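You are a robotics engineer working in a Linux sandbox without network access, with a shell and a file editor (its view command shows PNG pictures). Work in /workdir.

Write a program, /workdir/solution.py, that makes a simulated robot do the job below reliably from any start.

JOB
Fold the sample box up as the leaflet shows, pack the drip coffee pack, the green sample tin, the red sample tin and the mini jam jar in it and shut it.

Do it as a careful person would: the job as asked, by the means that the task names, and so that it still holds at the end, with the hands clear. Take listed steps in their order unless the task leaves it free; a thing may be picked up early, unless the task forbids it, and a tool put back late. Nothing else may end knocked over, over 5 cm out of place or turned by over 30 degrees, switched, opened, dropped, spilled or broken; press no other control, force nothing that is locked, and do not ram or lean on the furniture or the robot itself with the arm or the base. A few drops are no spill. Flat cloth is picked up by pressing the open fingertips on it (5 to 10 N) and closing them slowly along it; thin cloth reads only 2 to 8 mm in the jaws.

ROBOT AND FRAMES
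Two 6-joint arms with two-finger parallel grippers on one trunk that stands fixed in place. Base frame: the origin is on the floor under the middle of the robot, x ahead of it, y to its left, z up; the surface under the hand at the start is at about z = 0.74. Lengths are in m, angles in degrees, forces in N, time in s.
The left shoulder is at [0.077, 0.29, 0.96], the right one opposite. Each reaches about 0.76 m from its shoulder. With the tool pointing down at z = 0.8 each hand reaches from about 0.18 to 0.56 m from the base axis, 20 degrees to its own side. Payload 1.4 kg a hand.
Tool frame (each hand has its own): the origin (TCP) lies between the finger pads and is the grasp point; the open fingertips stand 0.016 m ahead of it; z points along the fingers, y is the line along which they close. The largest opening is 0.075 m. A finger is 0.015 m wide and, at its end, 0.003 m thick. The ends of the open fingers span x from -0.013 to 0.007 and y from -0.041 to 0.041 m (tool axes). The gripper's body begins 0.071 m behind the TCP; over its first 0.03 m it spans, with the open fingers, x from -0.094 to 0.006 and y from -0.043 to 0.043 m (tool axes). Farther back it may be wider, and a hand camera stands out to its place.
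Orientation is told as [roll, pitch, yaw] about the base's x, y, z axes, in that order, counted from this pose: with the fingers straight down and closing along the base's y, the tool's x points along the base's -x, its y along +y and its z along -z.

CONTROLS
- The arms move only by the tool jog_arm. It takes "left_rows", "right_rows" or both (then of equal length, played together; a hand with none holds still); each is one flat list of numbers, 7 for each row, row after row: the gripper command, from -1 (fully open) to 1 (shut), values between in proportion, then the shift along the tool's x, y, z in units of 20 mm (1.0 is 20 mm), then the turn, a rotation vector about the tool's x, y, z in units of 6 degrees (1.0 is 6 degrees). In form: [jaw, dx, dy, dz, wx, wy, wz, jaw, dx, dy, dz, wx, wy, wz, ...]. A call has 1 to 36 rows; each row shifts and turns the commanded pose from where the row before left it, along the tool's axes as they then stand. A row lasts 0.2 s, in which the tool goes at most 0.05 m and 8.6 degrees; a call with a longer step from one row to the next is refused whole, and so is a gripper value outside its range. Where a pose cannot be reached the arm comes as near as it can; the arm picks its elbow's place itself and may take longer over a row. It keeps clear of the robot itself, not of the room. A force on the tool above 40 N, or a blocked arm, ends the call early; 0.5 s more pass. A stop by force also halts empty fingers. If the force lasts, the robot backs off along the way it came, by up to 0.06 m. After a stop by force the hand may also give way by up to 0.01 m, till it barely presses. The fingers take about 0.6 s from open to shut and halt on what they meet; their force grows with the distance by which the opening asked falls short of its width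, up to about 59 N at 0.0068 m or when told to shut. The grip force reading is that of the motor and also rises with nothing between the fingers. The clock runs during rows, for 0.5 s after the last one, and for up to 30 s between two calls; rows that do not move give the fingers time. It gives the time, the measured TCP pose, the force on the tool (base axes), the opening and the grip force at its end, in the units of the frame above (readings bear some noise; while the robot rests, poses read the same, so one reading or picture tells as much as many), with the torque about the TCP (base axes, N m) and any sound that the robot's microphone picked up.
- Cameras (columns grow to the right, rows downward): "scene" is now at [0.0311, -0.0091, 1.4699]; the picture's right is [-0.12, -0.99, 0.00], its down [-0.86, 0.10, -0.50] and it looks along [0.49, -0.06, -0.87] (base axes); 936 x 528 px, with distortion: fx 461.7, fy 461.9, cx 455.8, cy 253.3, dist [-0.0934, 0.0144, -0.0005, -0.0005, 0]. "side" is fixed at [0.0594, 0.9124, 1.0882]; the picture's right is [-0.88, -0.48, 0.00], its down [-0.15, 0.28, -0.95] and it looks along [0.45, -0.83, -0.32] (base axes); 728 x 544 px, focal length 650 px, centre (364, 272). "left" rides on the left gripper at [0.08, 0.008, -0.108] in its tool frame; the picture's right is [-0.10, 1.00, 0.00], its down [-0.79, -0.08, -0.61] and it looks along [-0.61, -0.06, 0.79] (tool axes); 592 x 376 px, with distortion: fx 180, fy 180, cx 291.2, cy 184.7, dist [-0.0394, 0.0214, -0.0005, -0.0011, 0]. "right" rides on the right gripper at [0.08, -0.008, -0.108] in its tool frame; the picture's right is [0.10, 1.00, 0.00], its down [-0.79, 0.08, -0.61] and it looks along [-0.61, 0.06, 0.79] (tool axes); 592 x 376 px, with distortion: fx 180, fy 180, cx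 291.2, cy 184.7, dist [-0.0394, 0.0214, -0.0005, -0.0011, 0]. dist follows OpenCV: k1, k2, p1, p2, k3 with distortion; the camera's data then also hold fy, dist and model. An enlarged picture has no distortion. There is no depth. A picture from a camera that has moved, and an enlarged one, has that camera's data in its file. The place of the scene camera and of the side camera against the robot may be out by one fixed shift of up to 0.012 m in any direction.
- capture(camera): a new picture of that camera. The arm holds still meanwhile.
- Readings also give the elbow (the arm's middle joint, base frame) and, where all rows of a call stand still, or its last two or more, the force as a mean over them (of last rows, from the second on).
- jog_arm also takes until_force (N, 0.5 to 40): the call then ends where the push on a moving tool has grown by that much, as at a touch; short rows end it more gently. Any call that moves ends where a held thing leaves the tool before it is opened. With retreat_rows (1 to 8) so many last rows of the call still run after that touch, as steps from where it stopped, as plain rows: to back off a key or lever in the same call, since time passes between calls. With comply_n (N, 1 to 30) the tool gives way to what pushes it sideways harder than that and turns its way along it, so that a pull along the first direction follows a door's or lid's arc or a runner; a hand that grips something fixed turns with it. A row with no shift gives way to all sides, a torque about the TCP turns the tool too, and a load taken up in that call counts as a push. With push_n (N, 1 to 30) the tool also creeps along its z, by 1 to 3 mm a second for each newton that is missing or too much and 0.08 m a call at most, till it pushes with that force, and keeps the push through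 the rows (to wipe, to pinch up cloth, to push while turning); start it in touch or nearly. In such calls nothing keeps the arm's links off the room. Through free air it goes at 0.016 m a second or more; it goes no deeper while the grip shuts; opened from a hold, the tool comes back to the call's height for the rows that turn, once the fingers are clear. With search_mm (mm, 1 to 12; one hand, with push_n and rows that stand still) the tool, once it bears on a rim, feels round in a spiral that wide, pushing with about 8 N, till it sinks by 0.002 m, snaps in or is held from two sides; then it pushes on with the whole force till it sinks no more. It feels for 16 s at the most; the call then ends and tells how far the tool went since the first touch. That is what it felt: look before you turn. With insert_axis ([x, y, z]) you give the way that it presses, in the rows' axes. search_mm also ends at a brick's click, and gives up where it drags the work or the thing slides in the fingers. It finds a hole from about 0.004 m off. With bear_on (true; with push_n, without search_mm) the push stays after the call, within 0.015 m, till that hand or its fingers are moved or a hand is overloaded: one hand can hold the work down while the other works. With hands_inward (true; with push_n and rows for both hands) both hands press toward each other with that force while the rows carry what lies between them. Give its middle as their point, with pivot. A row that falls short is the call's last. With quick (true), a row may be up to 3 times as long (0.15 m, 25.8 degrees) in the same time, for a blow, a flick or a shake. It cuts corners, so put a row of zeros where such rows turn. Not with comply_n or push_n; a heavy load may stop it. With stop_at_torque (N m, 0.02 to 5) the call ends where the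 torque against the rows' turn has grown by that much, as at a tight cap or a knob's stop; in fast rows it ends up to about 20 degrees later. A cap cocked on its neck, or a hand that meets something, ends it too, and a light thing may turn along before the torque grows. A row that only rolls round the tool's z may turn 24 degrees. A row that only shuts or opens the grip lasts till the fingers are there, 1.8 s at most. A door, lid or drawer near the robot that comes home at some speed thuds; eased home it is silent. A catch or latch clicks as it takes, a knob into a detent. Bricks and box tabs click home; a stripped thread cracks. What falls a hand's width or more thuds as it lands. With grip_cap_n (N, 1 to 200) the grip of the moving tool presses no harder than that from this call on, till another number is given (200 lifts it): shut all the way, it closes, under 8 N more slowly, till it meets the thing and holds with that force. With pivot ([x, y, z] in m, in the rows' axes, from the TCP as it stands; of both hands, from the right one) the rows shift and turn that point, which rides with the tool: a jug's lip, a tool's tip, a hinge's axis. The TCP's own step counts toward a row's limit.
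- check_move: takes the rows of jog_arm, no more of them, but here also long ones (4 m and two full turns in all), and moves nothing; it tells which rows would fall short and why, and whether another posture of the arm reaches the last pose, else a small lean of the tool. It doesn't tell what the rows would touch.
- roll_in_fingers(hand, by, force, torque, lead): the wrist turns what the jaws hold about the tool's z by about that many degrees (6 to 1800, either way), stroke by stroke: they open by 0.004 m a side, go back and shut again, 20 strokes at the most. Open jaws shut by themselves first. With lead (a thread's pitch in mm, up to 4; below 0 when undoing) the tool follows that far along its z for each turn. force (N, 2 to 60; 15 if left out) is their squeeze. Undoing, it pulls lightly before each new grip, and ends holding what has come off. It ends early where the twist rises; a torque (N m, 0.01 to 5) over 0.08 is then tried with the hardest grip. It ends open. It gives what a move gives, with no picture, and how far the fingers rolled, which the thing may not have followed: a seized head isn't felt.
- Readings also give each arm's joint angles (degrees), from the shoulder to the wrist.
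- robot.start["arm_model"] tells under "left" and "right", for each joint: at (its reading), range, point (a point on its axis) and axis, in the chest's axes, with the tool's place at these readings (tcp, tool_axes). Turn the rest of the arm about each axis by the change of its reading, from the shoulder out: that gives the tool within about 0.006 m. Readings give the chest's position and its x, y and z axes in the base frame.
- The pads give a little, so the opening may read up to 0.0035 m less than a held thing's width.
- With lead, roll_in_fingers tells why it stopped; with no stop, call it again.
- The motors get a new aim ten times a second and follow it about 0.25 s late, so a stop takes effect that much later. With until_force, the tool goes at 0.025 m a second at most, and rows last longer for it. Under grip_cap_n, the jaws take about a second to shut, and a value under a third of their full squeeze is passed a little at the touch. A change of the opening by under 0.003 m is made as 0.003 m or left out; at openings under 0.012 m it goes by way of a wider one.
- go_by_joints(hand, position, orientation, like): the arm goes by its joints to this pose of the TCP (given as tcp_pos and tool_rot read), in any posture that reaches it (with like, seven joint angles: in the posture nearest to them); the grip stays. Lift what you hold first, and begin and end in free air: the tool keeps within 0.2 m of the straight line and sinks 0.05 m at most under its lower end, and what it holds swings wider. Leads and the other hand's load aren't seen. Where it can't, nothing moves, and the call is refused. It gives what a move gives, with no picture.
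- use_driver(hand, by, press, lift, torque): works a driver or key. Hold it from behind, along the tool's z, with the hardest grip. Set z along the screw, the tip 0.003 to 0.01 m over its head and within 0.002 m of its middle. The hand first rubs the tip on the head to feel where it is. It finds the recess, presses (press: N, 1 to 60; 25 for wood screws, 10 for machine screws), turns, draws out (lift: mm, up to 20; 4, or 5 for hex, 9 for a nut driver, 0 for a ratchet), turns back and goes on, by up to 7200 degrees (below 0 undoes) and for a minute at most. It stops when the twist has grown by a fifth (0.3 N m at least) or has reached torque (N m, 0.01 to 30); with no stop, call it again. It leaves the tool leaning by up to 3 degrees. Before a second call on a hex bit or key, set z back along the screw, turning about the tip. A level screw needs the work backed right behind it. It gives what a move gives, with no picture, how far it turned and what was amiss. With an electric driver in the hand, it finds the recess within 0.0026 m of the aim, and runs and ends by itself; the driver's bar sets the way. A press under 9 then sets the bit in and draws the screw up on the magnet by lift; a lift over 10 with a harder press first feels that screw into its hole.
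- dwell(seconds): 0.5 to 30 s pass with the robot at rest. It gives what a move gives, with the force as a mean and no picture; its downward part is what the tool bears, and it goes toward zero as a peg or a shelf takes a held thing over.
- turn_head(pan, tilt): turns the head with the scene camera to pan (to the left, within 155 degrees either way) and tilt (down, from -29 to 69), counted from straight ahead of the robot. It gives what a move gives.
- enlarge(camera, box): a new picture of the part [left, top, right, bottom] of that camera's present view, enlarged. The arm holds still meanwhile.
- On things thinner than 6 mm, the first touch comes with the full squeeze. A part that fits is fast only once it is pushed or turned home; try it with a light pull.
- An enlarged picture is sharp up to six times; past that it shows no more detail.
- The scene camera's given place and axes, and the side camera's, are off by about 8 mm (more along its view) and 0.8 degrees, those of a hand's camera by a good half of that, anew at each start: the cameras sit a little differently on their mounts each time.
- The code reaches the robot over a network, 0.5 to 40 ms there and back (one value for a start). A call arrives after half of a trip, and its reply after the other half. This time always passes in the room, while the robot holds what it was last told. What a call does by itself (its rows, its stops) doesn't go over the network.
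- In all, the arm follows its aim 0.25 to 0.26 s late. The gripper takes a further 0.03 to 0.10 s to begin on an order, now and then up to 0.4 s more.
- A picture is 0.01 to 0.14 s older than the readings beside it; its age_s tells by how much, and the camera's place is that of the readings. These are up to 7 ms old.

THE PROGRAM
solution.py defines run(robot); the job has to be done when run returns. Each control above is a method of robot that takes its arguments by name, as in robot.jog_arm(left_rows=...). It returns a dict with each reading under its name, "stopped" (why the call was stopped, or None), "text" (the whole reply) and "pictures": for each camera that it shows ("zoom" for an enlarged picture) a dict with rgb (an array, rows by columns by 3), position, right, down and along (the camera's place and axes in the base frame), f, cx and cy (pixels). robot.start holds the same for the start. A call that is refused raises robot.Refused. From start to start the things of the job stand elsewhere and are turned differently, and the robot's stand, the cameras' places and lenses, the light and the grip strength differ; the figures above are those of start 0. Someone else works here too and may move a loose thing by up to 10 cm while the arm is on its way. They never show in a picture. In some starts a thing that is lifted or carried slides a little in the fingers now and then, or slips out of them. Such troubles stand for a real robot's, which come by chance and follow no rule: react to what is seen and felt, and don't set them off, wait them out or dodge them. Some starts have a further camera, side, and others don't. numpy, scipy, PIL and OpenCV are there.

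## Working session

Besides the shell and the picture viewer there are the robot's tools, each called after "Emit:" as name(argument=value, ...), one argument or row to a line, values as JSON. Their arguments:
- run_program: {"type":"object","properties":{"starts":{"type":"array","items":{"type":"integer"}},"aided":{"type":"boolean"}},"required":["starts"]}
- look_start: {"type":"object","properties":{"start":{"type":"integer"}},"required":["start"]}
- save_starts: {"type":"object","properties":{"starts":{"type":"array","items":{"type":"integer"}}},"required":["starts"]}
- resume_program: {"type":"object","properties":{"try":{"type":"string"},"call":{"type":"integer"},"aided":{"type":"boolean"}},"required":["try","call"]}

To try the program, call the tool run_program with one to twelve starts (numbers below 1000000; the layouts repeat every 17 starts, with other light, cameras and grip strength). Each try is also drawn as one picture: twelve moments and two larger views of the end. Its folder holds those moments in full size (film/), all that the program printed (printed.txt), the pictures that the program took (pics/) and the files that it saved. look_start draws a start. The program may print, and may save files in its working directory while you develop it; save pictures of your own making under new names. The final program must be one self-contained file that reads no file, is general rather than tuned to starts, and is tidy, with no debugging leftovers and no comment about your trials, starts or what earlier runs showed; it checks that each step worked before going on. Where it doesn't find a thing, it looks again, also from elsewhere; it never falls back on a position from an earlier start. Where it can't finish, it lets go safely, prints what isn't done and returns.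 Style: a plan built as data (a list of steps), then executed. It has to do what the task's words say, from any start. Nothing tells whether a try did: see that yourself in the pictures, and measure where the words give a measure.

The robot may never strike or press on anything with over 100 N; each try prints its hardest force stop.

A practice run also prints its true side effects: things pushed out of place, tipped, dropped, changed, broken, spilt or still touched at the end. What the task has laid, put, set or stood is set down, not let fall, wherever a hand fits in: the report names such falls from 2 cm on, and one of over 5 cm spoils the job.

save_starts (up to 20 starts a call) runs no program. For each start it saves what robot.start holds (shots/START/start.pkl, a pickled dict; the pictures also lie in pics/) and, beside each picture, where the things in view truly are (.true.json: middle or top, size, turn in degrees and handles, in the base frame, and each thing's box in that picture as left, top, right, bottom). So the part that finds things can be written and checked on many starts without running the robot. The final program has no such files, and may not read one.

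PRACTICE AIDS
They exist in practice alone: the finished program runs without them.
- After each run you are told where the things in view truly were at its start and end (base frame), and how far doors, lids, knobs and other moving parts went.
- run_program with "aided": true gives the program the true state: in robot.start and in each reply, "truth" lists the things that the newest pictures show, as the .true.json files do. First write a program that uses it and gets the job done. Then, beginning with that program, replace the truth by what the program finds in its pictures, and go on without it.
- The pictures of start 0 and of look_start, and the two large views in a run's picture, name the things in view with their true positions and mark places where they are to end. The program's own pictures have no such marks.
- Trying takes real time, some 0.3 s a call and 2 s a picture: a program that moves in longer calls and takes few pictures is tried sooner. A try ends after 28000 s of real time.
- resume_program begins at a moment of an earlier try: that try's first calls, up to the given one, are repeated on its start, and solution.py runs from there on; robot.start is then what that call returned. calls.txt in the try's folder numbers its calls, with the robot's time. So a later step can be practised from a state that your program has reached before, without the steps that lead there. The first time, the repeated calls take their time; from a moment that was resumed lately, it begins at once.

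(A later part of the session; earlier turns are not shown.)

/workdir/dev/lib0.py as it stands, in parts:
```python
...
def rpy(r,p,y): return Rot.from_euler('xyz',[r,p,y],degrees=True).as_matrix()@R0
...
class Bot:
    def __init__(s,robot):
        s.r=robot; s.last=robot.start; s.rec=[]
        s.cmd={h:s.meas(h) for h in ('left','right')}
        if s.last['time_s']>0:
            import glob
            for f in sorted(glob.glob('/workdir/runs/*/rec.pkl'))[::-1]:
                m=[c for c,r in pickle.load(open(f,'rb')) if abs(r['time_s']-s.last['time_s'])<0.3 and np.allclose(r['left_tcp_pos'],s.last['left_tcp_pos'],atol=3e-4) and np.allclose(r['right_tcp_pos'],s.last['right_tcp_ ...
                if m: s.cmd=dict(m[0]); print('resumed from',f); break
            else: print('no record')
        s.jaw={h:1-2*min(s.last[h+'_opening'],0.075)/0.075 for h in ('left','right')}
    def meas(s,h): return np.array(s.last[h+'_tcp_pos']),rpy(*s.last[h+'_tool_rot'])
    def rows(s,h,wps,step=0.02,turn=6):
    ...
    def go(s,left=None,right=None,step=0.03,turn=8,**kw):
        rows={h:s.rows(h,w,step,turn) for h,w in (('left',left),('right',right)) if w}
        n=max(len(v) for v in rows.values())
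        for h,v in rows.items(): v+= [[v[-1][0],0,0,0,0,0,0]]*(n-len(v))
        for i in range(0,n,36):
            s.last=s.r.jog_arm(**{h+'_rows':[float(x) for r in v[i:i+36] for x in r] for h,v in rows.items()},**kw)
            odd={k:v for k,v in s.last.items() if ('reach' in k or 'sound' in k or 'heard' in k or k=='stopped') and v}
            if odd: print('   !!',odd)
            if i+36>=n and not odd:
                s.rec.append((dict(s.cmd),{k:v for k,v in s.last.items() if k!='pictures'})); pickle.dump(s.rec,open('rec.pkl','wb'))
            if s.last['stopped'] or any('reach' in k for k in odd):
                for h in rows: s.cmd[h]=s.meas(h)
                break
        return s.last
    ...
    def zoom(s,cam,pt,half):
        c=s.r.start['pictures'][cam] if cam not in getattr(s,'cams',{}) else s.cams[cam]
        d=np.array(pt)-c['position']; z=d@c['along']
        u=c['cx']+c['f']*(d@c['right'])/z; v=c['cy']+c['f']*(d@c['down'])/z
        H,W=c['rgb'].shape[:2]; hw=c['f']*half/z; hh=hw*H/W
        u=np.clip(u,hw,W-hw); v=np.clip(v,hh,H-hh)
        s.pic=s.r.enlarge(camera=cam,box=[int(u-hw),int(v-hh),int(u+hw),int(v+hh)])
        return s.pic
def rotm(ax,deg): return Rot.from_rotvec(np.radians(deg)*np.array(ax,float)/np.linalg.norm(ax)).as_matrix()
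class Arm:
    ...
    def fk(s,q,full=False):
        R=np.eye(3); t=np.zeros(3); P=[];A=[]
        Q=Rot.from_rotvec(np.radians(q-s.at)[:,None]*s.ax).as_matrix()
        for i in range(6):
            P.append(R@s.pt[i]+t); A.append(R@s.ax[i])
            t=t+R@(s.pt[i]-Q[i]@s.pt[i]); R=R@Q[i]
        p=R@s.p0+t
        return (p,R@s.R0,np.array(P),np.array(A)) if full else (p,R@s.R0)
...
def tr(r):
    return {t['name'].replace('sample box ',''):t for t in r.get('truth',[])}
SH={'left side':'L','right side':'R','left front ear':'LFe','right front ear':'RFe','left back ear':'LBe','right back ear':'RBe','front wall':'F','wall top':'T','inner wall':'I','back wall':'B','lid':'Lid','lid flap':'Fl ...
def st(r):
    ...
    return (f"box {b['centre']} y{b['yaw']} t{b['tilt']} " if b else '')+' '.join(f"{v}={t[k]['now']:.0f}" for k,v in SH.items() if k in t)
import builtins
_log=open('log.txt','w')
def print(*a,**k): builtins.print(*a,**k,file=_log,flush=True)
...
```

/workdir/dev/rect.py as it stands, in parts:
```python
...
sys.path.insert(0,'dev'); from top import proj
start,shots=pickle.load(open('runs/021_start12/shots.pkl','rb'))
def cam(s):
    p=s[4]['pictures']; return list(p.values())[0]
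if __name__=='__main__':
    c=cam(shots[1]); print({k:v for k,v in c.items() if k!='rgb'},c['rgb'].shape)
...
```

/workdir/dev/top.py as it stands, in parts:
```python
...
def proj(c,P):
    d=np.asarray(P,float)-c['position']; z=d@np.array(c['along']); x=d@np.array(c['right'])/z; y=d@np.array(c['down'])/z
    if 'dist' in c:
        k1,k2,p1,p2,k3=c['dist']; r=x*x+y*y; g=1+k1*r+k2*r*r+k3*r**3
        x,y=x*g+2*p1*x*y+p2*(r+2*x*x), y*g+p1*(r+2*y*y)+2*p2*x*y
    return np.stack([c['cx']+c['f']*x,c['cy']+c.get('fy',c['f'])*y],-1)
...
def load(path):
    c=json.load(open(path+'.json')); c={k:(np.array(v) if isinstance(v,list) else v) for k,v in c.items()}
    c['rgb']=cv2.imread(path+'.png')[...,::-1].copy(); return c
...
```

View /workdir/m.png

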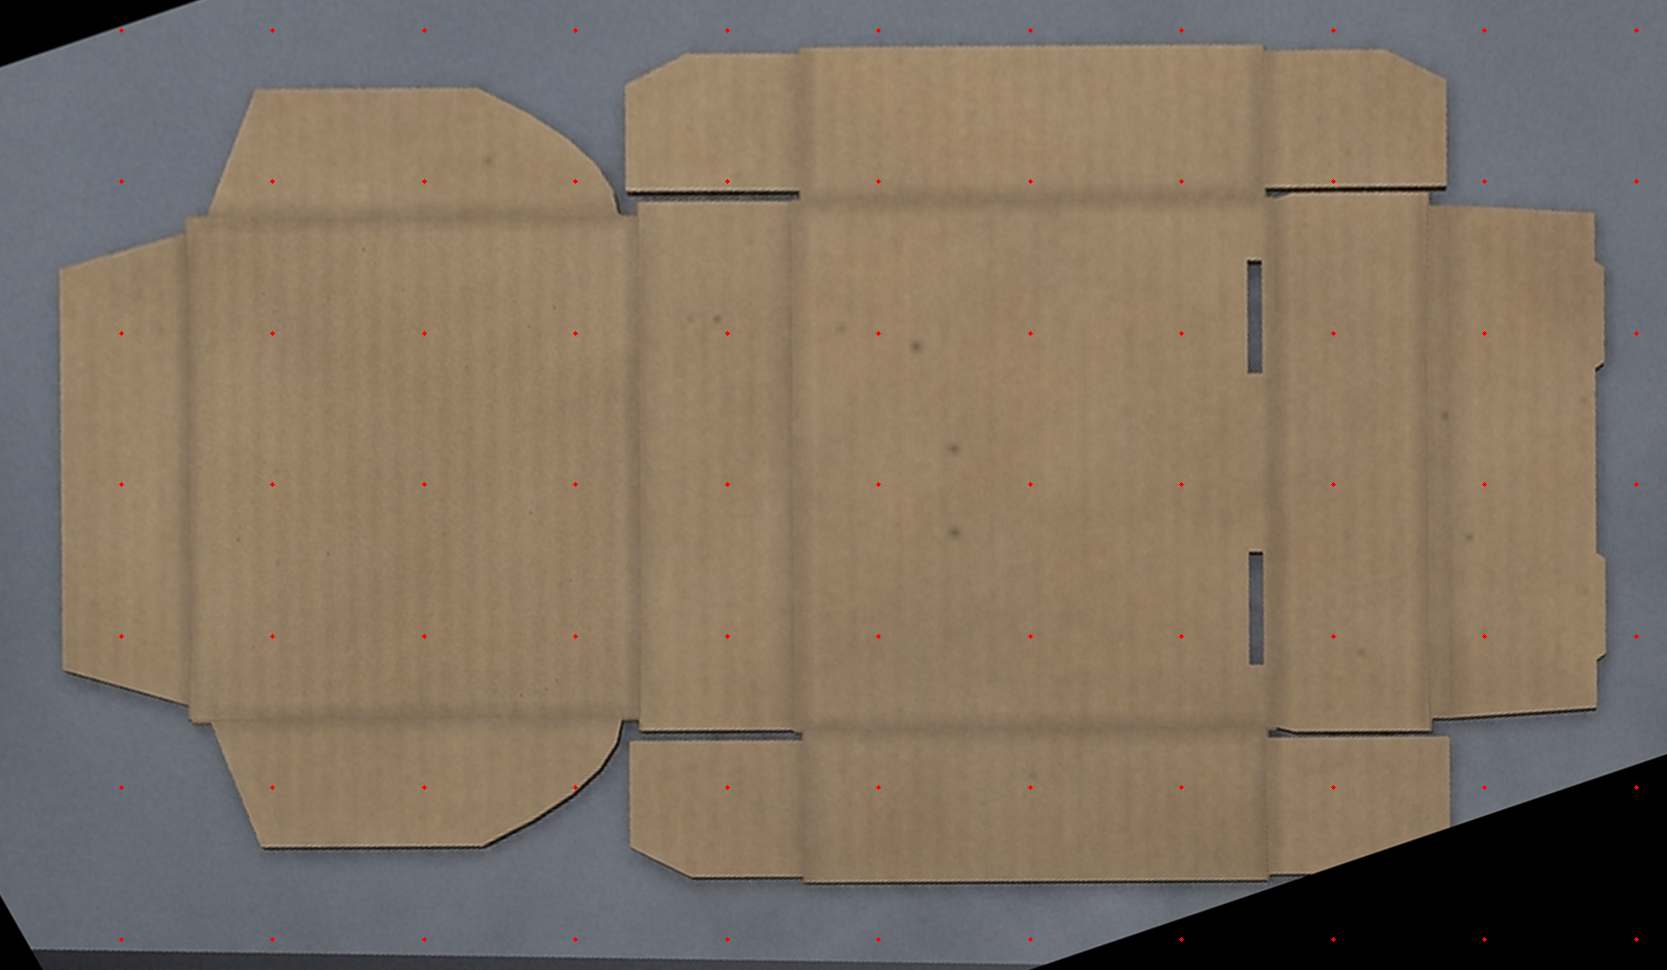

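```bash
cd /workdir; cat > dev/pnp.py <<'E'
import pickle,numpy as np,cv2,sys
from scipy.spatial.transform import Rotation as Rot
from scipy.optimize import least_squares
from scipy.ndimage import map_coordinates
sys.path.insert(0,'dev'); from top import proj
HALF=[(0,-183.3),(30.3,-183.3),(32,-186.5),(63,-186.5),(65,-183.3),(81.1,-183.3),(84.4,-136),(84.4,-129.4),(88,-129.4),None,(90,-134.3),(125.3,-134.3),(135.1,-114.2),(135.1,-76),(137,-76),(137,76),(135.1,76),(135.1,114.2),(125.3,134.3),(90,134.3),None,
 (82.6,136.3),(90.2,138),(99,143),(106.4,151.9),(115.1,165),(124.2,181.7),(124.2,254.6),(82.6,270.7),(82.6,277.8),(77,277.8),(65.5,319.5),(0,319.5)]
def samples(step=5):
    P=[];T=[]
    for a,b in zip(HALF,HALF[1:]):
        if a is None or b is None: continue
        a=np.array(a,float);b=np.array(b,float);L=np.linalg.norm(b-a)
        if L<8: continue
        for s in np.linspace(3,L-3,max(1,int(L/step))):
            p=a+(b-a)*s/L; n=np.array([b[1]-a[1],a[0]-b[0]])/L
            for m in (1,-1): P.append([m*p[0],p[1],0]);T.append([m*n[0],n[1],0])
    return np.array(P)/1000,np.array(T)
def moved(c,x):
    R=Rot.from_rotvec(x[3:]).as_matrix(); d=dict(c)
    d['position']=c['position']+x[:3]
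    for k in('right','down','along'): d[k]=R@c[k]
    return d
def feat(c):
    im=cv2.GaussianBlur(c['rgb'].astype(np.float32),(0,0),0.6); return im[...,0]-im[...,2],im.max(2)
def fit(c,P,N,reach=(25,12,5,3,2),show=None):
    f,v=feat(c); H,W=f.shape; x=np.zeros(6)
    lo,hi=np.percentile(f,[20,97]); 
    for r in reach:
        d=moved(c,x); uv=proj(d,P); n=proj(d,P+0.001*N)-uv
        t=proj(d,P+0.001*np.cross([0,0,1],N))-uv; t/=np.linalg.norm(t,axis=1)[:,None]; n=n-(n*t).sum(1)[:,None]*t; n/=np.linalg.norm(n,axis=1)[:,None]
        D=P-d['position']; ok=(D@d['along']>0.4*np.linalg.norm(D,axis=1))&(uv[:,0]>3)&(uv[:,0]<W-4)&(uv[:,1]>3)&(uv[:,1]<H-4)
        s=np.arange(-r-3,r+3.01,0.5); Q=uv[:,None]+s[None,:,None]*n[:,None]
        F=map_coordinates(f,[Q[...,1]-.5,Q[...,0]-.5],order=1,mode='nearest'); V=map_coordinates(v,[Q[...,1]-.5,Q[...,0]-.5],order=1,mode='nearest')
        G=F[:,4:-8]-F[:,8:-4]; G=G*(V[:,12:]>0.45*V[:,:-12])*(F[:,12:]<(lo+hi)/2)
        k=np.clip(G.argmax(1),1,G.shape[1]-2); i=np.arange(len(k)); g0,g1,g2=G[i,k-1],G[i,k],G[i,k+1]
        ok&=g1>0.25*(hi-lo); e=s[6:-6][k]+0.5*np.clip((g0-g2)/(2*(g0-2*g1+g2)-1e-9),-1,1)
        tgt=uv+e[:,None]*n
        res=lambda x:np.r_[((proj(moved(c,x),P[ok])-tgt[ok])*n[ok]).sum(1),x[:3]/0.03,x[3:]/0.1]
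        x=least_squares(res,x,loss='cauchy',f_scale=max(0.4,r/6),x_scale=[.01]*3+[.05]*3).x
    rr=res(x)[:-6]
    if show is not None:
        im=cv2.resize(c['rgb'],None,fx=2,fy=2)
        for p,o in zip(proj(moved(c,x),P),ok):
            if np.abs(p).max()<3000: cv2.circle(im,(int(2*p[0]),int(2*p[1])),2,(0,255,0) if o else (255,0,0),-1)
        show.append(im)
    return moved(c,x),x,np.median(np.abs(rr)),ok.sum()
def boxpose(truth):
    T={t['name'].replace('sample box ',''):t for t in truth}
    M={'sample box':(0,0),'left side':(-111.75,0),'right side':(111.75,0),'front wall':(0,-104.2),'back wall':(0,104.2),'lid':(0,203.5),'lid flap':(0,298.5),'wall top':(0,-132.5),'inner wall':(0,-161.2)}
    a=np.array([M[k] for k in M if k in T])/1000; b=np.array([T[k]['centre'][:2] for k in M if k in T])
    za=(a-a.mean(0))@[1,1j]; zb=(b-b.mean(0))@[1,1j]; y=np.angle((zb*za.conj()).sum())
    R=Rot.from_rotvec([0,0,y]).as_matrix(); return np.r_[b.mean(0)-R[:2,:2]@a.mean(0),0.743],R,np.degrees(y)
if __name__=='__main__':
    np.set_printoptions(precision=1,suppress=True,linewidth=200)
    exec(open('dev/lib0.py').read().split('import builtins')[0]); np.set_printoptions(precision=1,suppress=True,linewidth=200)
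    start,shots=pickle.load(open(sys.argv[1]+'/shots.pkl','rb')); P0,N0=samples(); show=[]; out=[]
    c0,Rb,y=boxpose(start['truth']+shots[0][4]['truth']+shots[1][4]['truth']+shots[6][4]['truth']); print(c0*1000,y)
    for h,tag,cmd,last,r in shots:
        c=list(r['pictures'].values())[0]
        bc=tr(r).get('sample box'); c1=c0 if bc is None else c0+np.r_[np.array(bc['centre'][:2])-tr(start)['sample box']['centre'][:2],0]
        d,x,e,n=fit(c,P0@Rb.T+c1,N0@Rb.T,show=show)
        if h=='scene': print(h,x[:3]*1000,np.degrees(x[3:]),round(e,2),n); continue
        p=np.array(last[h+'_tcp_pos']);R=rpy(*last[h+'_tool_rot']); tip=p+R@[0,0,0.016]; Q=Rot.from_rotvec(x[3:]).as_matrix()
        dt=d['position']+Q@(tip-c['position'])-tip
        print(h,tag,'tip',dt*1000,'tool',R.T@dt*1000,'rot',np.degrees(R.T@x[3:]),round(e,2),n,(c1-c0)[:2]*1000)
        out.append((h,tag,cmd,last,c,d))
    pickle.dump(out,open(sys.argv[1]+'/pnp.pkl','wb'))
    cv2.imwrite('m.png',np.vstack([np.hstack([cv2.resize(show[i+j],(790,500)) for j in (0,2)]) for i in (8,12,26)])[...,::-1])
E
python dev/pnp.py runs/021_start12
```

```text
[353.4 103.5 743. ] 1.2503458964365652
scene [-5.1  7.  -4.7] [-0.2 -0.  -0.5] 0.1 286
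scene [-4.2  7.4 -4. ] [-0.2  0.1 -0.5] 0.18 275
scene [13.8  7.6 19.8] [-0.   1.9 -0.6] 0.19 40
scene [21.4 22.1 10.7] [-1.2  2.2 -0.7] 0.2 65
scene [ 6.8 -5.4  0. ] [ 0.6  0.8 -0.1] 0.15 44
scene [ 1.1 -2.3  5.5] [ 0.4  0.7 -0.4] 0.15 36
scene [-11.3  11.9  -5.5] [-0.4 -0.4 -0.7] 0.17 67
scene [-16.5  12.   -6.6] [-0.5 -0.9 -0.5] 0.35 45
left free tip [-4.   3.7  2.9] tool [ 4.   3.8 -3. ] rot [-1.   1.4  1.3] 0.15 206 [0. 0.]
left free tip [-2.8  7.2  3.8] tool [ 7.   3.3 -3.7] rot [-0.4  2.   1.1] 0.08 186 [0. 0.]
left free tip [0.2 8.6 4.1] tool [ 8.6  0.4 -4. ] rot [0.6 2.  1.1] 0.13 138 [0. 0.]
left free tip [ 3.  10.6  3.6] tool [10.5  3.2 -3.6] rot [0.6 2.4 1.2] 0.07 122 [0. 0.]
left free tip [ 2.5 12.1  1.5] tool [12.1  3.1 -0.2] rot [0.6 2.4 1.9] 0.07 116 [0. 0.]
left free tip [4.1 7.8 4.7] tool [ 7.7  2.5 -5.9] rot [-0.   2.3  1. ] 0.09 118 [0. 0.]
left free tip [0.6 6.5 4.3] tool [ 6.5  0.7 -4.3] rot [1.1 1.6 1.3] 0.07 133 [0. 0.]
left free tip [-0.4  2.9  2.8] tool [ 2.9 -0.3 -2.8] rot [1.5 0.8 1.3] 0.15 148 [0. 0.]
left free tip [-3.6 -2.7  3.5] tool [ 3.7 -2.7 -3.5] rot [-0.2  2.   1.4] 0.11 137 [0. 0.]
left free tip [-1.5 -2.3  3.5] tool [ 1.6 -3.9 -1.5] rot [0.  1.8 0.9] 0.14 233 [0. 0.]
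left free tip [-0.7 -0.9  4.5] tool [ 0.7  1.8 -4.2] rot [-0.6  1.7  1.8] 0.08 94 [0. 0.]
left free tip [-4.6  3.1 -3.2] tool [5.5 3.1 0.6] rot [-1.   1.8  1.7] 0.11 210 [0. 0.]
left free tip [-2.  -1.9  2.6] tool [ 2.4  1.2 -2.6] rot [-1.3 -0.   1.6] 0.08 130 [0. 0.]
left free tip [-3.1  9.2 -1.8] tool [8.5 5.  0.2] rot [-0.3  2.1  1.9] 0.09 128 [0. 0.]
left free tip [3.  8.6 3.9] tool [ 8.6  3.2 -3.8] rot [0.8 2.  1.2] 0.09 141 [0. 0.]
left load 3 0 tip [2.8 9.8 4.1] tool [ 9.7  3.  -4.1] rot [1.1 2.2 1.2] 0.09 126 [0. 0.]
left load 10 0 tip [ 3.3 10.   4.9] tool [ 9.9  3.5 -4.9] rot [0.9 2.4 1.3] 0.07 126 [0. 0.]
left load 18 0 tip [3.7 9.7 6.1] tool [ 9.6  3.8 -6.2] rot [0.8 2.4 1.4] 0.07 126 [0. 0.]
left load 26 0 tip [ 4.5 10.5  7. ] tool [10.4  4.7 -7.1] rot [0.7 2.5 1.2] 0.07 126 [0. 0.]
left load 10 0 tip [ 3.4 10.2  5.1] tool [10.2  3.5 -5.2] rot [0.9 2.4 1.2] 0.07 126 [0. 0.]
left load 0 0 tip [2.8 8.7 3.7] tool [ 8.7  3.  -3.7] rot [1.1 2.1 1.3] 0.07 126 [0. 0.]
left free tip [ 0.4 10.7  1.6] tool [10.7  1.2 -1.2] rot [0.6 2.2 1.8] 0.08 121 [0. 0.]
left load 3 25 tip [1.3 9.4 2.9] tool [ 9.4  2.5 -2. ] rot [0.7 2.2 2. ] 0.1 117 [1. 0.]
left load 10 25 tip [ 2.6 10.4  4.3] tool [10.4  4.2 -2.8] rot [0.3 2.5 2. ] 0.08 117 [1. 0.]
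left load 18 25 tip [ 3.8 10.4  5.6] tool [10.4  5.8 -3.6] rot [-0.   2.6  2. ] 0.1 117 [1. 0.]
left load 26 25 tip [8.3 7.7 9.4] tool [ 7.7 11.3 -5.4] rot [-0.9  2.2  1.7] 0.09 117 [1. 0.]
left load 10 25 tip [ 2.  10.   4.3] tool [10.   3.6 -3. ] rot [0.3 2.5 2. ] 0.1 118 [1. 0.]
left load 0 25 tip [1.2 8.7 1.8] tool [ 8.7  2.1 -1. ] rot [0.8 2.1 2.1] 0.08 113 [ 3. -1.]
right free tip [ 0.7 -9.7  2.6] tool [-0.5 -9.6 -2.7] rot [ 1.4  1.4 -2.5] 0.16 187 [ 3. -1.]
right free tip [  4.8 -10.7   2.2] tool [  4.4 -10.9  -2.3] rot [ 0.2  2.1 -2.5] 0.16 233 [ 3. -1.]
right free tip [ 8.1 -9.6  1.5] tool [ 9.7 -8.  -1.4] rot [-1.3  1.7 -2.5] 0.15 143 [ 3. -1.]
right free tip [-6.5 -7.  -3. ] tool [6.9 6.7 3. ] rot [ 2.6  2.7 -2.6] 0.11 77 [ 3. -1.]
right free tip [  6.7 -14.3  -0.5] tool [14.4 -5.6  3.1] rot [ 0.3  1.8 -3.5] 0.08 75 [ 3. -1.]
right free tip [ -0.3 -19.4 -12. ] tool [20.1 -0.4 10.9] rot [-2.6  4.2 -2. ] 0.1 112 [ 3. -1.]
right free tip [ 6.9 -7.1  2.4] tool [ 7.3 -6.6 -2.4] rot [-1.   1.2 -2.6] 0.15 102 [ 3. -1.]
right free tip [-2.3 -7.9  0.7] tool [ 2.5 -6.4 -4.6] rot [ 0.8  1.6 -2. ] 0.15 246 [ 3. -1.]
right free tip [ 3.  -6.5  6.9] tool [-2.6 -9.1 -2.9] rot [ 1.1  1.7 -2.8] 0.12 96 [ 3. -1.]
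right free tip [ -0.2 -13.4  -1.4] tool [  1.  -13.4   1.2] rot [ 1.8  1.3 -3.6] 0.12 172 [ 3. -1.]
right free tip [-2.6 -5.9  3. ] tool [-2.1 -6.2 -2.9] rot [ 2.1  0.1 -2.5] 0.13 102 [ 3. -1.]
right free tip [  2.2 -11.2  -2.2] tool [ 6.6 -9.2  2.9] rot [ 1.   2.  -3.7] 0.15 161 [ 3. -1.]
right free tip [ 8.  -8.1  0.7] tool [ 8.2 -7.9 -1.1] rot [-1.1  1.6 -2.7] 0.16 160 [ 3. -1.]
right load 3 0 tip [  8.6 -10.5   1.7] tool [10.7 -8.3 -2.1] rot [-1.   1.7 -2.6] 0.17 145 [ 3. -1.]
right load 10 0 tip [  9.  -11.    3.2] tool [11.2 -8.6 -3.6] rot [-0.9  1.8 -2.6] 0.14 145 [ 3. -1.]
right load 18 0 tip [  9.8 -11.3   5. ] tool [11.5 -9.3 -5.4] rot [-0.7  1.8 -2.6] 0.16 145 [ 3. -1.]
right load 26 0 tip [ 12.5 -10.4   7.4] tool [ 10.7 -11.8  -8. ] rot [-0.5  1.5 -2.5] 0.13 145 [ 3. -1.]
right load 10 0 tip [  9.  -10.9   3.7] tool [11.1 -8.6 -4.1] rot [-0.8  1.8 -2.7] 0.16 145 [ 3. -1.]
right load 0 0 tip [ 7.9 -9.9  1.3] tool [10.  -7.7 -1.6] rot [-1.2  1.6 -2.6] 0.14 145 [ 3. -1.]
right free tip [  7.3 -11.4   0.2] tool [11.6 -6.6  2.5] rot [-1.3  1.8 -3.5] 0.17 178 [ 3. -1.]
right load 3 25 tip [  7.9 -12.2   1.6] tool [12.3 -7.7  1.4] rot [-1.1  1.8 -3.5] 0.19 168 [ 3. -1.]
right load 10 25 tip [  9.6 -12.9   3.6] tool [ 13.1 -10.    0.1] rot [-0.7  2.1 -3.5] 0.15 168 [ 3. -1.]
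right load 18 25 tip [ 10.8 -12.9   5.6] tool [ 13.2 -11.8  -1.4] rot [-0.4  2.1 -3.4] 0.14 168 [ 3. -1.]
right load 26 25 tip [ 14.7 -10.9  10.6] tool [ 11.4 -17.1  -4.7] rot [ 0.3  1.8 -3.1] 0.13 168 [ 3. -1.]
right load 10 25 tip [  8.7 -11.9   3.8] tool [12.1 -9.2 -0.3] rot [-0.6  2.  -3.6] 0.15 169 [ 3. -1.]
right load 0 25 tip [  6.4 -10.1   0.9] tool [10.3 -6.   1.7] rot [-1.1  1.8 -3.7] 0.15 171 [4. 0.]
```

View /workdir/m.png

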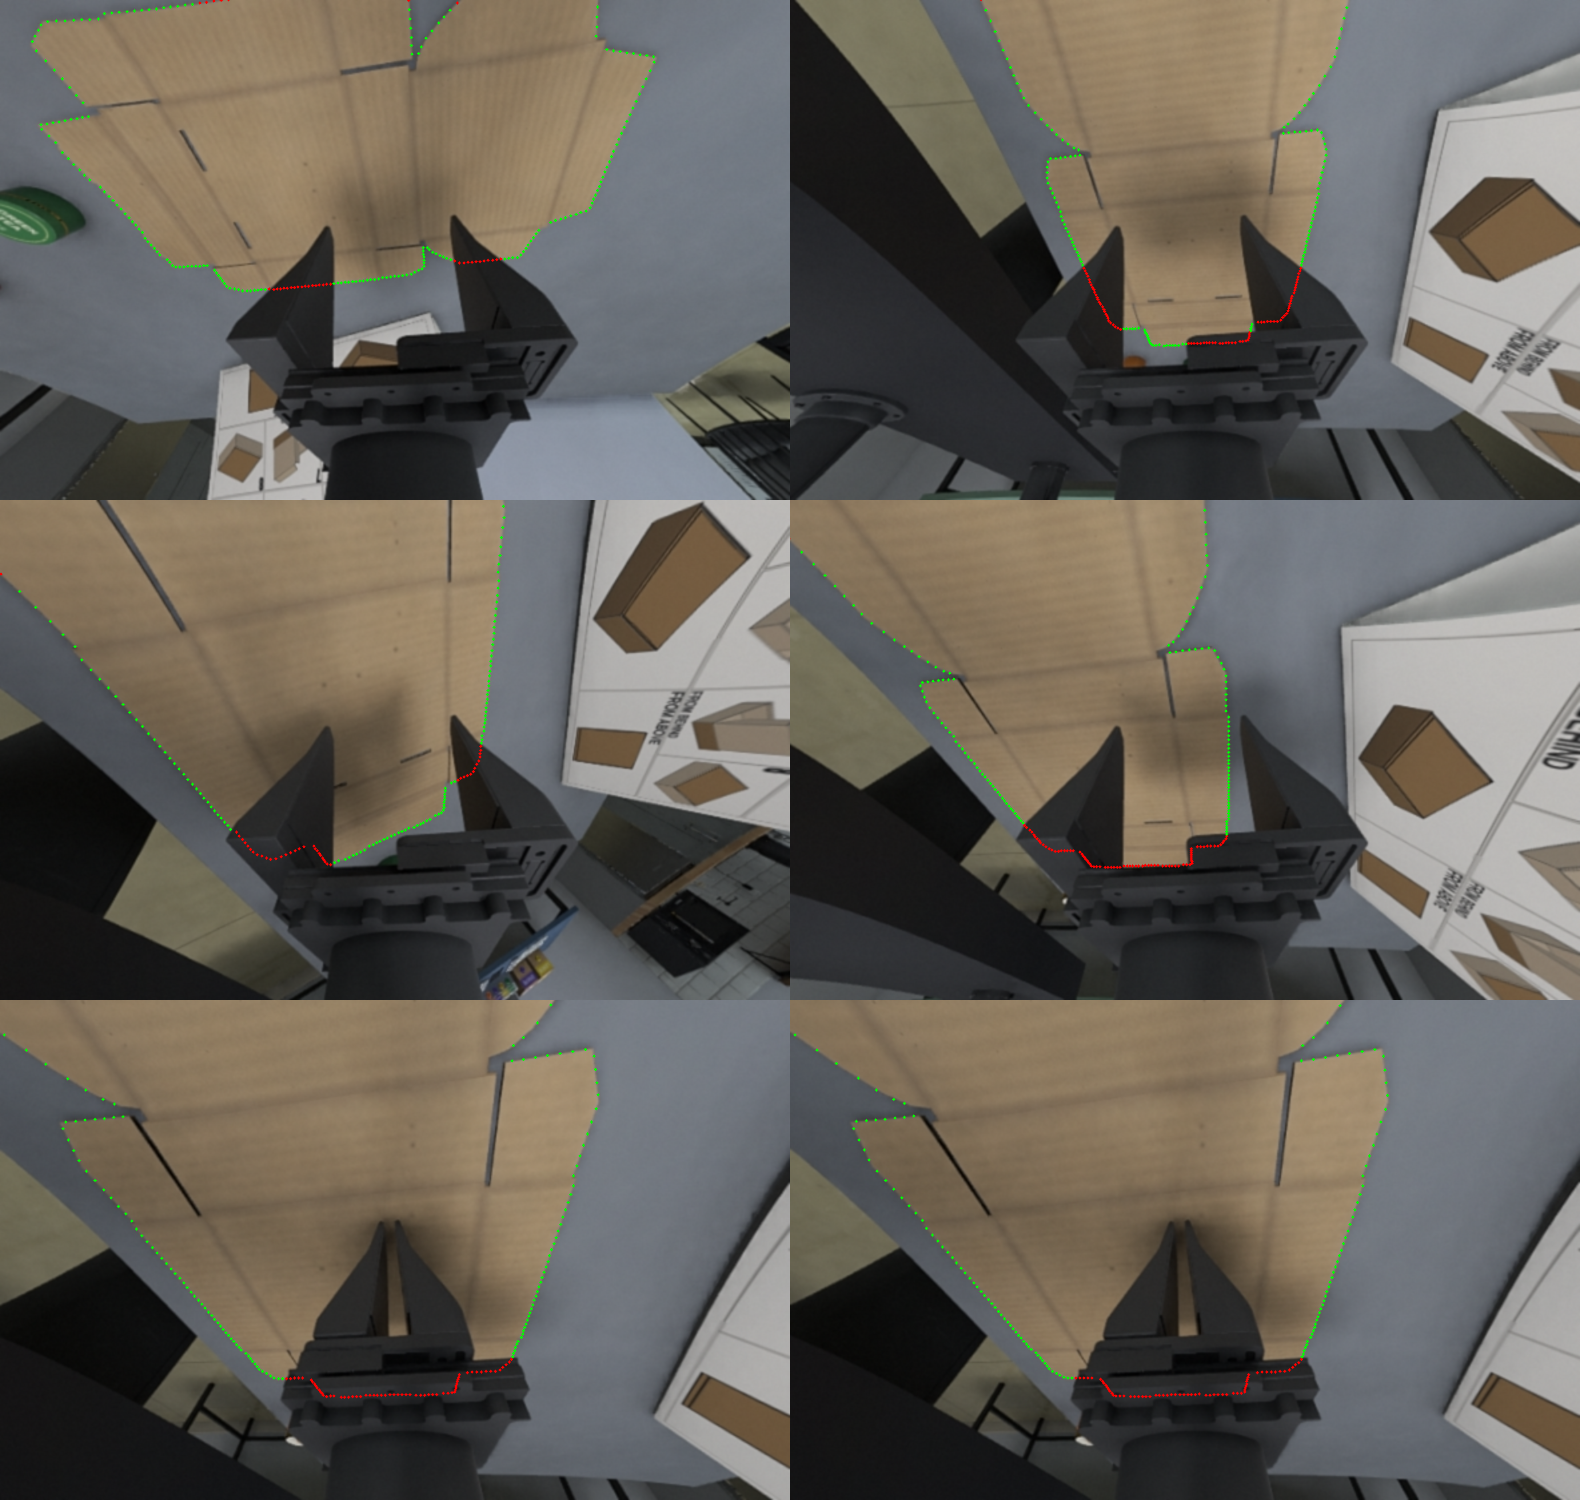

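```bash
cd /workdir; cat > dev/fitarm.py <<'E'
import pickle,numpy as np,sys
from scipy.optimize import least_squares
exec(open('dev/lib0.py').read().split('import builtins')[0]); np.set_printoptions(precision=2,suppress=True,linewidth=200)
run=sys.argv[1]
start,_=pickle.load(open(run+'/shots.pkl','rb')); D=pickle.load(open(run+'/pnp.pkl','rb'))
Z=np.array([0,0,1.])
for h in ('left','right'):
    A=Arm(start,h); S=[]
    for hh,tag,cmd,last,c,d in D:
        if hh!=h: continue
        q=np.array(last[h+'_joint angles'])[[0,1,3,4,5,6]]; p,R,P,X=A.fk(q,True)
        pm=np.array(last[h+'_tcp_pos']);Rm=rpy(*last[h+'_tool_rot'])
        ext=np.cross(X,p-P)@last[h+'_wrist_force']+X@last[h+'_ft_torque']
        if 'free' in tag: ext=0*ext
        # gravity: point masses
        pts=[(1,(P[1]+P[2])/2,1.47),(2,(P[2]+P[3])/2,0.98),(3,P[4],0.47),(4,P[5],0.4),(5,p+R@[-0.03,0,-0.09],0.75)]
        g=np.array([sum(np.cross(X[j],pt-P[j])@(-9.81*m*Z) for k,pt,m in pts if k>=j) for j in range(6)])
        C=lambda c:np.c_[c['right'],c['down'],c['along']]
        S.append(dict(tag=tag,q=q,ext=ext,g=g,p=p,R=R,pm=pm,Rm=Rm,cp=c['position'],cR=C(c),tp=d['position'],tR=C(d)))
    def res(x,mode):
        out=[]
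        for s in S:
            dq=x[:6]+x[12:18]*s['ext']+(x[18:24] if mode>1 else x[12:18])*s['g']*(mode>0)
            p1,R1=A.fk(s['q']+dq); Q=R1@s['R'].T
            cp=s['pm']+(p1-s['p'])+Q@(s['cp']-s['pm']+s['Rm']@x[6:9]/1000); cR=Q@s['Rm']@rotm(x[9:12]+1e-9,np.linalg.norm(x[9:12]))@s['Rm'].T@s['cR']
            E=s['tR']@cR.T; tip=s['pm']+s['Rm']@[0,0,0.016]
            out.append(np.r_[(s['tp']+E@(tip-cp)-tip)*1000,np.degrees(Rot.from_matrix(E).as_rotvec())*4])
        return np.r_[np.ravel(out),x[:6]/3,x[6:9]/5,x[9:12]/0.5,x[12:]/1]
    for mode in (0,1,2):
        r=least_squares(res,np.zeros(24),args=(mode,),loss='soft_l1',f_scale=0.7); x=r.x; e=r.fun[:6*len(S)].reshape(-1,6)
        print(h,mode,'dq',x[:6],'cam',x[6:12],'c',x[12:18],x[18:],'\n   med',np.median(np.abs(e),0),'p90',np.percentile(np.abs(e),90,axis=0))
    if len(sys.argv)>2:
        for s,v in zip(S,e): print(s['tag'],v,s['ext'],s['g'])
E
python dev/fitarm.py runs/021_start12
```

```text
left 0 dq [-0.25  1.16 -1.62  1.76  0.85 -1.56] cam [ 4.06 -0.51 -4.26  0.28  0.66  0.05] c [-0.1   0.08 -0.03  0.48  0.67  1.2 ] [0. 0. 0. 0. 0. 0.] 
   med [0.92 0.93 0.69 0.51 0.53 0.49] p90 [1.9  4.99 1.79 1.21 1.62 0.97]
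left 1 dq [-0.2   0.22 -1.71  2.1   0.88 -1.49] cam [ 4.16 -0.47 -1.91  0.18  0.7   0.05] c [-0.01  0.07 -0.02  0.76  0.67  0.94] [0. 0. 0. 0. 0. 0.] 
   med [0.92 0.81 0.84 0.52 0.46 0.5 ] p90 [1.73 4.74 2.19 1.39 1.55 0.97]
left 2 dq [-0.16  1.67 -1.69  1.88  0.93 -1.45] cam [ 4.23 -0.23 -2.68  0.36  0.59  0.05] c [-0.01  0.1  -0.07  0.72  0.69  1.14] [ 0.   -0.08 -0.    0.4  -0.18 -0.4 ] 
   med [0.87 0.86 0.33 0.57 0.53 0.47] p90 [1.72 4.71 1.52 1.37 1.77 1.06]
right 0 dq [-0.87  2.05 -2.32  2.23  0.15 -3.53] cam [ 3.51 -1.71 -5.93 -0.03  0.13 -0.02] c [-0.23  0.09 -0.06 -0.07  0.69  0.57] [0. 0. 0. 0. 0. 0.] 
   med [0.63 1.58 0.94 0.55 0.66 0.51] p90 [4.3  5.45 2.26 2.01 3.08 1.45]
right 1 dq [-0.89  0.79 -2.07  2.39  0.07 -3.55] cam [ 3.43 -1.57 -4.46  0.12  0.18 -0.03] c [-0.19  0.09 -0.06  0.38  0.72  0.5 ] [0. 0. 0. 0. 0. 0.] 
   med [0.66 1.78 1.   0.64 0.48 0.54] p90 [4.22 5.39 2.74 2.04 3.49 1.33]
right 2 dq [-0.83  1.4  -1.34  2.47  0.14 -3.48] cam [ 3.7  -1.73 -3.89  0.01  0.09 -0.02] c [-0.27  0.1  -0.07 -0.04  0.68  0.4 ] [-0.    0.05 -0.24  0.78  0.06 -0.11] 
   med [0.74 1.22 1.06 0.84 0.26 0.52] p90 [3.94 4.89 2.54 2.4  3.03 1.46]
```

```bash
cd /workdir; python - <<'E'
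s=open('dev/fitarm.py').read()
s=s.replace("dq=x[:6]+x[12:18]*s['ext']+(x[18:24] if mode>1 else x[12:18])*s['g']*(mode>0)","dq=x[:6]+x[12:18]*(s['ext']+s['g'])+(x[18:24]*np.tanh((s['g']+s['ext'])/0.15) if mode>0 else 0)")
s=s.replace("cp=s['pm']+(p1-s['p'])+","cp=(x[24:27]/1000 if mode>1 else 0)+s['pm']+(p1-s['p'])+").replace("np.zeros(24)","np.zeros(27)").replace("x[12:]/1]","x[12:24]/1,x[24:]/5]")
open('dev/fitarm.py','w').write(s)
E
python dev/fitarm.py runs/021_start12 v | cut -c1-170
```

```text
left 0 dq [-0.2   0.22 -1.71  2.1   0.88 -1.49] cam [ 4.16 -0.47 -1.91  0.18  0.7   0.05] c [-0.01  0.07 -0.02  0.76  0.67  0.94] [0. 0. 0. 0. 0. 0. 0. 0. 0.] 
   med [0.92 0.81 0.84 0.52 0.46 0.5 ] p90 [1.73 4.74 2.19 1.39 1.55 0.97]
left 1 dq [-0.2   0.22 -1.62  1.91  0.84 -1.51] cam [ 4.1  -0.37 -2.77  0.15  0.72  0.05] c [ 0.11  0.05 -0.04  0.36  0.64  0.57] [-0.07  0.18  0.08  0.2   0.02  0.14  0.
   med [0.77 0.65 0.98 0.36 0.52 0.46] p90 [1.75 4.88 2.01 1.41 1.18 0.93]
left 2 dq [ 0.07 -1.96  1.17  1.35  0.82 -1.25] cam [ 2.25 -0.74 -3.24  0.08  0.71  0.05] c [ 0.24  0.06 -0.02  0.24  0.66  0.29] [ 0.02  0.21  0.03  0.24 -0.03  0.15 10.
   med [0.45 0.6  0.33 0.54 0.51 0.5 ] p90 [1.01 1.09 0.81 1.4  1.24 0.9 ]
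free [-0.6   0.57 -0.05 -0.23 -1.14  0.36] [-0.  0.  0.  0.  0. -0.] [ 0.    7.97  4.83  0.08  0.03 -0.  ]
free [-1.05  0.66  0.25 -0.03 -1.49  0.94] [ 0. -0. -0. -0. -0.  0.] [ 0.    8.07  4.82  0.08 -0.04 -0.  ]
free [-0.89  0.2   0.95 -0.13 -1.43  1.01] [ 0. -0. -0. -0. -0. -0.] [ 0.    7.41  4.79  0.12 -0.09 -0.  ]
free [-0.27  0.46 -0.36  0.82 -0.18  0.66] [ 0.  0.  0.  0. -0.  0.] [ 0.    9.2   4.66  0.12 -0.08 -0.  ]
free [-0.22  0.9  -0.65  1.14 -0.08 -0.07] [-0. -0. -0. -0. -0. -0.] [ 0.    7.69  4.53  0.62 -0.27  0.04]
free [-1.85 -0.12 -0.13  1.57 -1.88  0.35] [-0. -0.  0.  0.  0.  0.] [ 0.   10.81  4.47 -0.4   0.05 -0.03]
free [-0.49 -0.62  0.33 -1.33 -0.55  0.16] [ 0.  0. -0. -0. -0. -0.] [ 0.   10.38  4.87  0.12 -0.1  -0.  ]
free [ 0.26 -0.54 -0.62 -2.44 -0.32  0.53] [ 0. -0. -0. -0. -0. -0.] [ 0.    9.64  4.76  0.17 -0.11 -0.  ]
free [ 0.7  -1.2  -0.1  -1.19 -0.41 -0.16] [ 0. -0. -0. -0. -0. -0.] [ 0.    7.97  4.38  0.07 -0.02  0.  ]
free [ 0.5  -0.38  0.44 -1.61 -0.38  0.3 ] [0. 0. 0. 0. 0. 0.] [ 0.    9.09  3.88 -0.39  0.31 -0.06]
free [ 0.82 -0.03 -0.07 -0.35  0.78  0.76] [-0. -0.  0.  0.  0. -0.] [ 0.    8.23  3.91 -0.12 -0.37  0.06]
free [ 0.2   0.17  1.23  0.46 -0.21 -0.35] [-0. -0. -0. -0.  0. -0.] [ 0.    3.31  4.79  0.98 -0.06  0.  ]
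free [-0.18 -0.62  1.11  0.15 -0.69 -0.88] [ 0. -0.  0.  0. -0. -0.] [ 0.    7.19  4.4   0.18  0.1  -0.  ]
free [-0.13  0.98 -0.44 -0.26 -0.45 -0.72] [ 0. -0. -0. -0. -0.  0.] [ 0.    7.24  5.69  0.86 -0.19  0.03]
free [ 0.91 -0.29 -0.08 -0.28 -0.29  0.61] [-0.  0.  0.  0.  0.  0.] [ 0.    9.2   4.47  0.13 -0.09  0.  ]
load 3 0 [ 0.51  1.07 -0.5   0.21  0.78  0.73] [ 0.08 -0.92 -0.52  0.03  0.04 -0.  ] [ 0.    9.44  4.03  0.12 -0.09 -0.  ]
load 10 0 [ 1.2   0.87 -0.32  0.47  0.09  0.18] [ 0.09 -2.53 -1.06  0.33  0.22  0.07] [ 0.    9.44  4.02  0.12 -0.08 -0.  ]
load 18 0 [ 0.36 -0.37 -0.19  0.03  0.69  0.08] [-0.07 -5.76 -3.06  0.26  0.72 -0.02] [ 0.    9.44  4.01  0.12 -0.08 -0.  ]
load 26 0 [ 0.35  0.48 -0.16  0.11  1.13  0.58] [-0.09 -7.84 -4.29  0.21  0.9  -0.02] [ 0.    9.44  3.98  0.11 -0.08 -0.  ]
load 10 0 [ 1.    1.13 -0.19  0.62  0.3   0.65] [ 0.07 -2.97 -1.45  0.23  0.26  0.  ] [ 0.    9.44  4.02  0.12 -0.08 -0.  ]
load 0 0 [ 0.41 -1.27 -0.74 -0.6   0.56 -0.47] [-0.45 -0.08  0.2   0.2   0.24  0.02] [ 0.    9.44  4.03  0.12 -0.09 -0.  ]
free [-0.82  0.74  0.02  0.67 -1.16 -0.22] [-0.  0. -0. -0.  0. -0.] [ 0.    7.46  4.21  0.72 -0.25  0.04]
load 3 25 [ 0.03 -0.35  0.35  0.37 -0.46 -0.84] [ 0.3  -1.43  0.23  0.48  0.24  0.03] [ 0.    7.71  3.6   0.7  -0.25  0.04]
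load 10 25 [-0.28  0.11  0.3   0.89 -0.21 -0.3 ] [ 0.12 -4.18 -2.04 -0.35  0.81 -0.12] [ 0.    7.71  3.58  0.69 -0.24  0.04]
load 18 25 [-0.28 -0.07  0.38  0.51 -0.2  -0.16] [ 0.19 -6.19 -3.13 -0.59  1.3  -0.28] [ 0.    7.72  3.56  0.68 -0.24  0.04]
load 26 25 [ 0.31 -0.79  0.16  0.6   0.74  0.09] [ 0.31 -8.39 -4.88 -1.16  1.82 -0.4 ] [ 0.    7.68  3.47  0.65 -0.24  0.04]
load 10 25 [-0.88 -0.86  0.3   0.64 -0.58 -0.75] [-0.05 -3.69 -1.5  -0.13  0.85 -0.11] [ 0.    7.72  3.57  0.69 -0.25  0.04]
load 0 25 [-0.22 -0.7  -0.39  0.57 -0.16 -0.99] [ 0.23 -0.8  -0.42 -0.1   0.06 -0.03] [ 0.    7.79  3.63  0.74 -0.26  0.04]
right 0 dq [-0.89  0.79 -2.07  2.39  0.07 -3.55] cam [ 3.43 -1.57 -4.46  0.12  0.18 -0.03] c [-0.19  0.09 -0.06  0.38  0.72  0.5 ] [0. 0. 0. 0. 0. 0. 0. 0. 0.] 
   med [0.66 1.78 1.   0.64 0.48 0.54] p90 [4.22 5.39 2.74 2.04 3.49 1.33]
right 1 dq [-0.89  0.65 -2.09  2.32  0.08 -3.55] cam [ 3.44 -1.45 -4.45  0.12  0.18 -0.03] c [-0.64  0.08 -0.09  0.18  0.66 -0.08] [0.14 0.2  0.16 0.19 0.01 0.21 0.   0. 
   med [0.65 1.73 0.95 0.49 0.54 0.66] p90 [3.9  5.26 2.81 1.8  3.35 1.33]
right 2 dq [-0.09 -1.18  0.97  1.39  0.06 -2.74] cam [ 3.4  -0.92 -2.67  0.2   0.1  -0.04] c [ 0.01  0.07 -0.08  0.2   0.6  -0.16] [-0.05  0.29  0.15  0.06  0.11  0.19 10
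   med [0.67 0.41 0.57 0.64 0.56 0.37] p90 [2.51 2.46 1.91 1.65 3.49 0.93]
free [ 0.33 -0.19  1.33  1.17 -0.76 -0.89] [ 0.  0.  0.  0. -0. -0.] [ 0.   11.3   5.25  0.12  0.08 -0.  ]
free [ 0.53  0.22  0.66  0.11 -0.22 -0.75] [-0. -0. -0. -0.  0. -0.] [ 0.   11.7   5.27  0.09  0.   -0.  ]
free [ 0.18  0.24  0.14 -0.18  0.15 -0.97] [-0. -0.  0.  0.  0. -0.] [ 0.   11.41  5.23  0.1  -0.07 -0.  ]
free [-15.91   2.92  -3.89  -2.47 -14.95  -0.26] [ 0.  0.  0.  0. -0.  0.] [ 0.   13.68  5.26  0.11 -0.06  0.  ]
free [-1.73 -3.41 -0.75  0.28 -5.29  0.16] [ 0. -0. -0. -0. -0. -0.] [ 0.   12.66  5.51  0.46 -0.3   0.04]
free [ -9.6   -9.5  -11.99  -9.99   5.28  -0.46] [-0.  0.  0.  0.  0.  0.] [ 0.   13.51  5.26  0.07  0.02 -0.01]
free [-0.71  1.47  1.57  1.2  -1.59 -0.27] [ 0. -0. -0. -0. -0. -0.] [ 0.   13.09  5.18 -0.03 -0.08 -0.01]
free [-0.64  0.32  2.1   2.07 -0.25  0.83] [-0. -0. -0. -0.  0.  0.] [ 0.    9.02  4.51  0.41  0.38 -0.05]
free [ 1.72 -0.22  1.47  1.24 -0.15 -2.3 ] [-0.  0.  0.  0.  0. -0.] [ 0.   12.16  4.49 -0.62 -0.15  0.05]
free [-0.31 -1.99  0.12 -1.05 -0.08  0.15] [ 0. -0. -0. -0. -0.  0.] [ 0.    8.18  4.89  0.61 -0.18  0.  ]
free [-0.74  0.11  1.72 -0.02 -0.79 -0.66] [-0. -0.  0.  0.  0. -0.] [ 0.   10.36  4.87  0.11  0.12  0.  ]
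free [-1.8   0.39 -0.59 -1.24 -1.7   0.16] [-0.  0.  0.  0.  0. -0.] [ 0.   12.37  5.79  0.57 -0.24  0.03]
free [-0.02  1.89 -0.07  0.31 -0.69  0.29] [ 0.  0.  0.  0. -0.  0.] [ 0.   12.59  5.15  0.05 -0.05 -0.  ]
load 3 0 [ 0.93  0.31 -0.06  0.74 -0.73  0.37] [-0.12 -1.21  0.13  0.86  0.12  0.13] [ 0.   12.68  4.99  0.03 -0.04 -0.01]
load 10 0 [ 0.03 -0.53  0.15 -0.23  0.42 -0.37] [-0.05 -5.72 -3.34 -0.29  0.36 -0.06] [ 0.   12.67  4.99  0.04 -0.04 -0.01]
load 18 0 [ 0.71 -0.02  0.27 -0.13 -0.58  0.07] [ 0.31 -9.04 -4.76  0.13  0.38 -0.01] [ 0.   12.66  4.97  0.04 -0.04 -0.01]
load 26 0 [ 2.23 -0.03  0.54  0.57 -0.31 -0.64] [  0.13 -11.49  -5.59   0.66   0.6   -0.01] [ 0.   12.64  4.95  0.03 -0.04 -0.01]
load 10 0 [-0.1  -0.26  0.25 -0.68 -0.54  0.2 ] [ 0.22 -6.44 -3.67 -0.21  0.23 -0.06] [ 0.   12.68  4.98  0.03 -0.04 -0.01]
load 0 0 [ 0.18  0.62 -0.12  0.48 -0.09  0.05] [-0.07 -0.96 -0.34  0.2   0.07  0.02] [ 0.   12.67  4.99  0.04 -0.05 -0.  ]
free [ 0.22 -0.61 -0.56 -0.94  0.08  0.49] [ 0. -0. -0. -0. -0. -0.] [ 0.   11.28  5.05  0.49 -0.27  0.04]
load 3 25 [ 0.37 -0.43 -0.69  0.22  0.81  0.36] [-0.22 -1.86 -0.27  0.58  0.39 -0.06] [ 0.   11.29  4.77  0.47 -0.27  0.04]
load 10 25 [ 0.92 -0.34 -0.21 -0.81  0.02  0.24] [ 0.5  -5.35 -2.67 -0.02  0.69 -0.17] [ 0.   11.27  4.75  0.47 -0.27  0.04]
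load 18 25 [ 0.15 -1.26 -1.27 -1.03  1.37 -0.06] [ 0.06 -9.35 -4.88 -0.25  1.49 -0.32] [ 0.   11.28  4.74  0.47 -0.26  0.04]
load 26 25 [ 2.8  -0.11 -0.03  0.16  0.7  -0.68] [ -0.14 -11.27  -5.49  -0.02   1.98  -0.38] [ 0.   11.25  4.66  0.44 -0.26  0.04]
load 10 25 [-0.06  0.57 -0.08 -0.61  0.02  0.79] [ 0.48 -5.25 -2.52  0.05  0.72 -0.12] [ 0.   11.28  4.74  0.47 -0.27  0.04]
load 0 25 [-1.1   1.49 -0.97 -0.18  0.34  1.17] [-0.01 -1.26 -0.09  0.47  0.29  0.02] [ 0.   11.3   4.78  0.48 -0.28  0.04]
```

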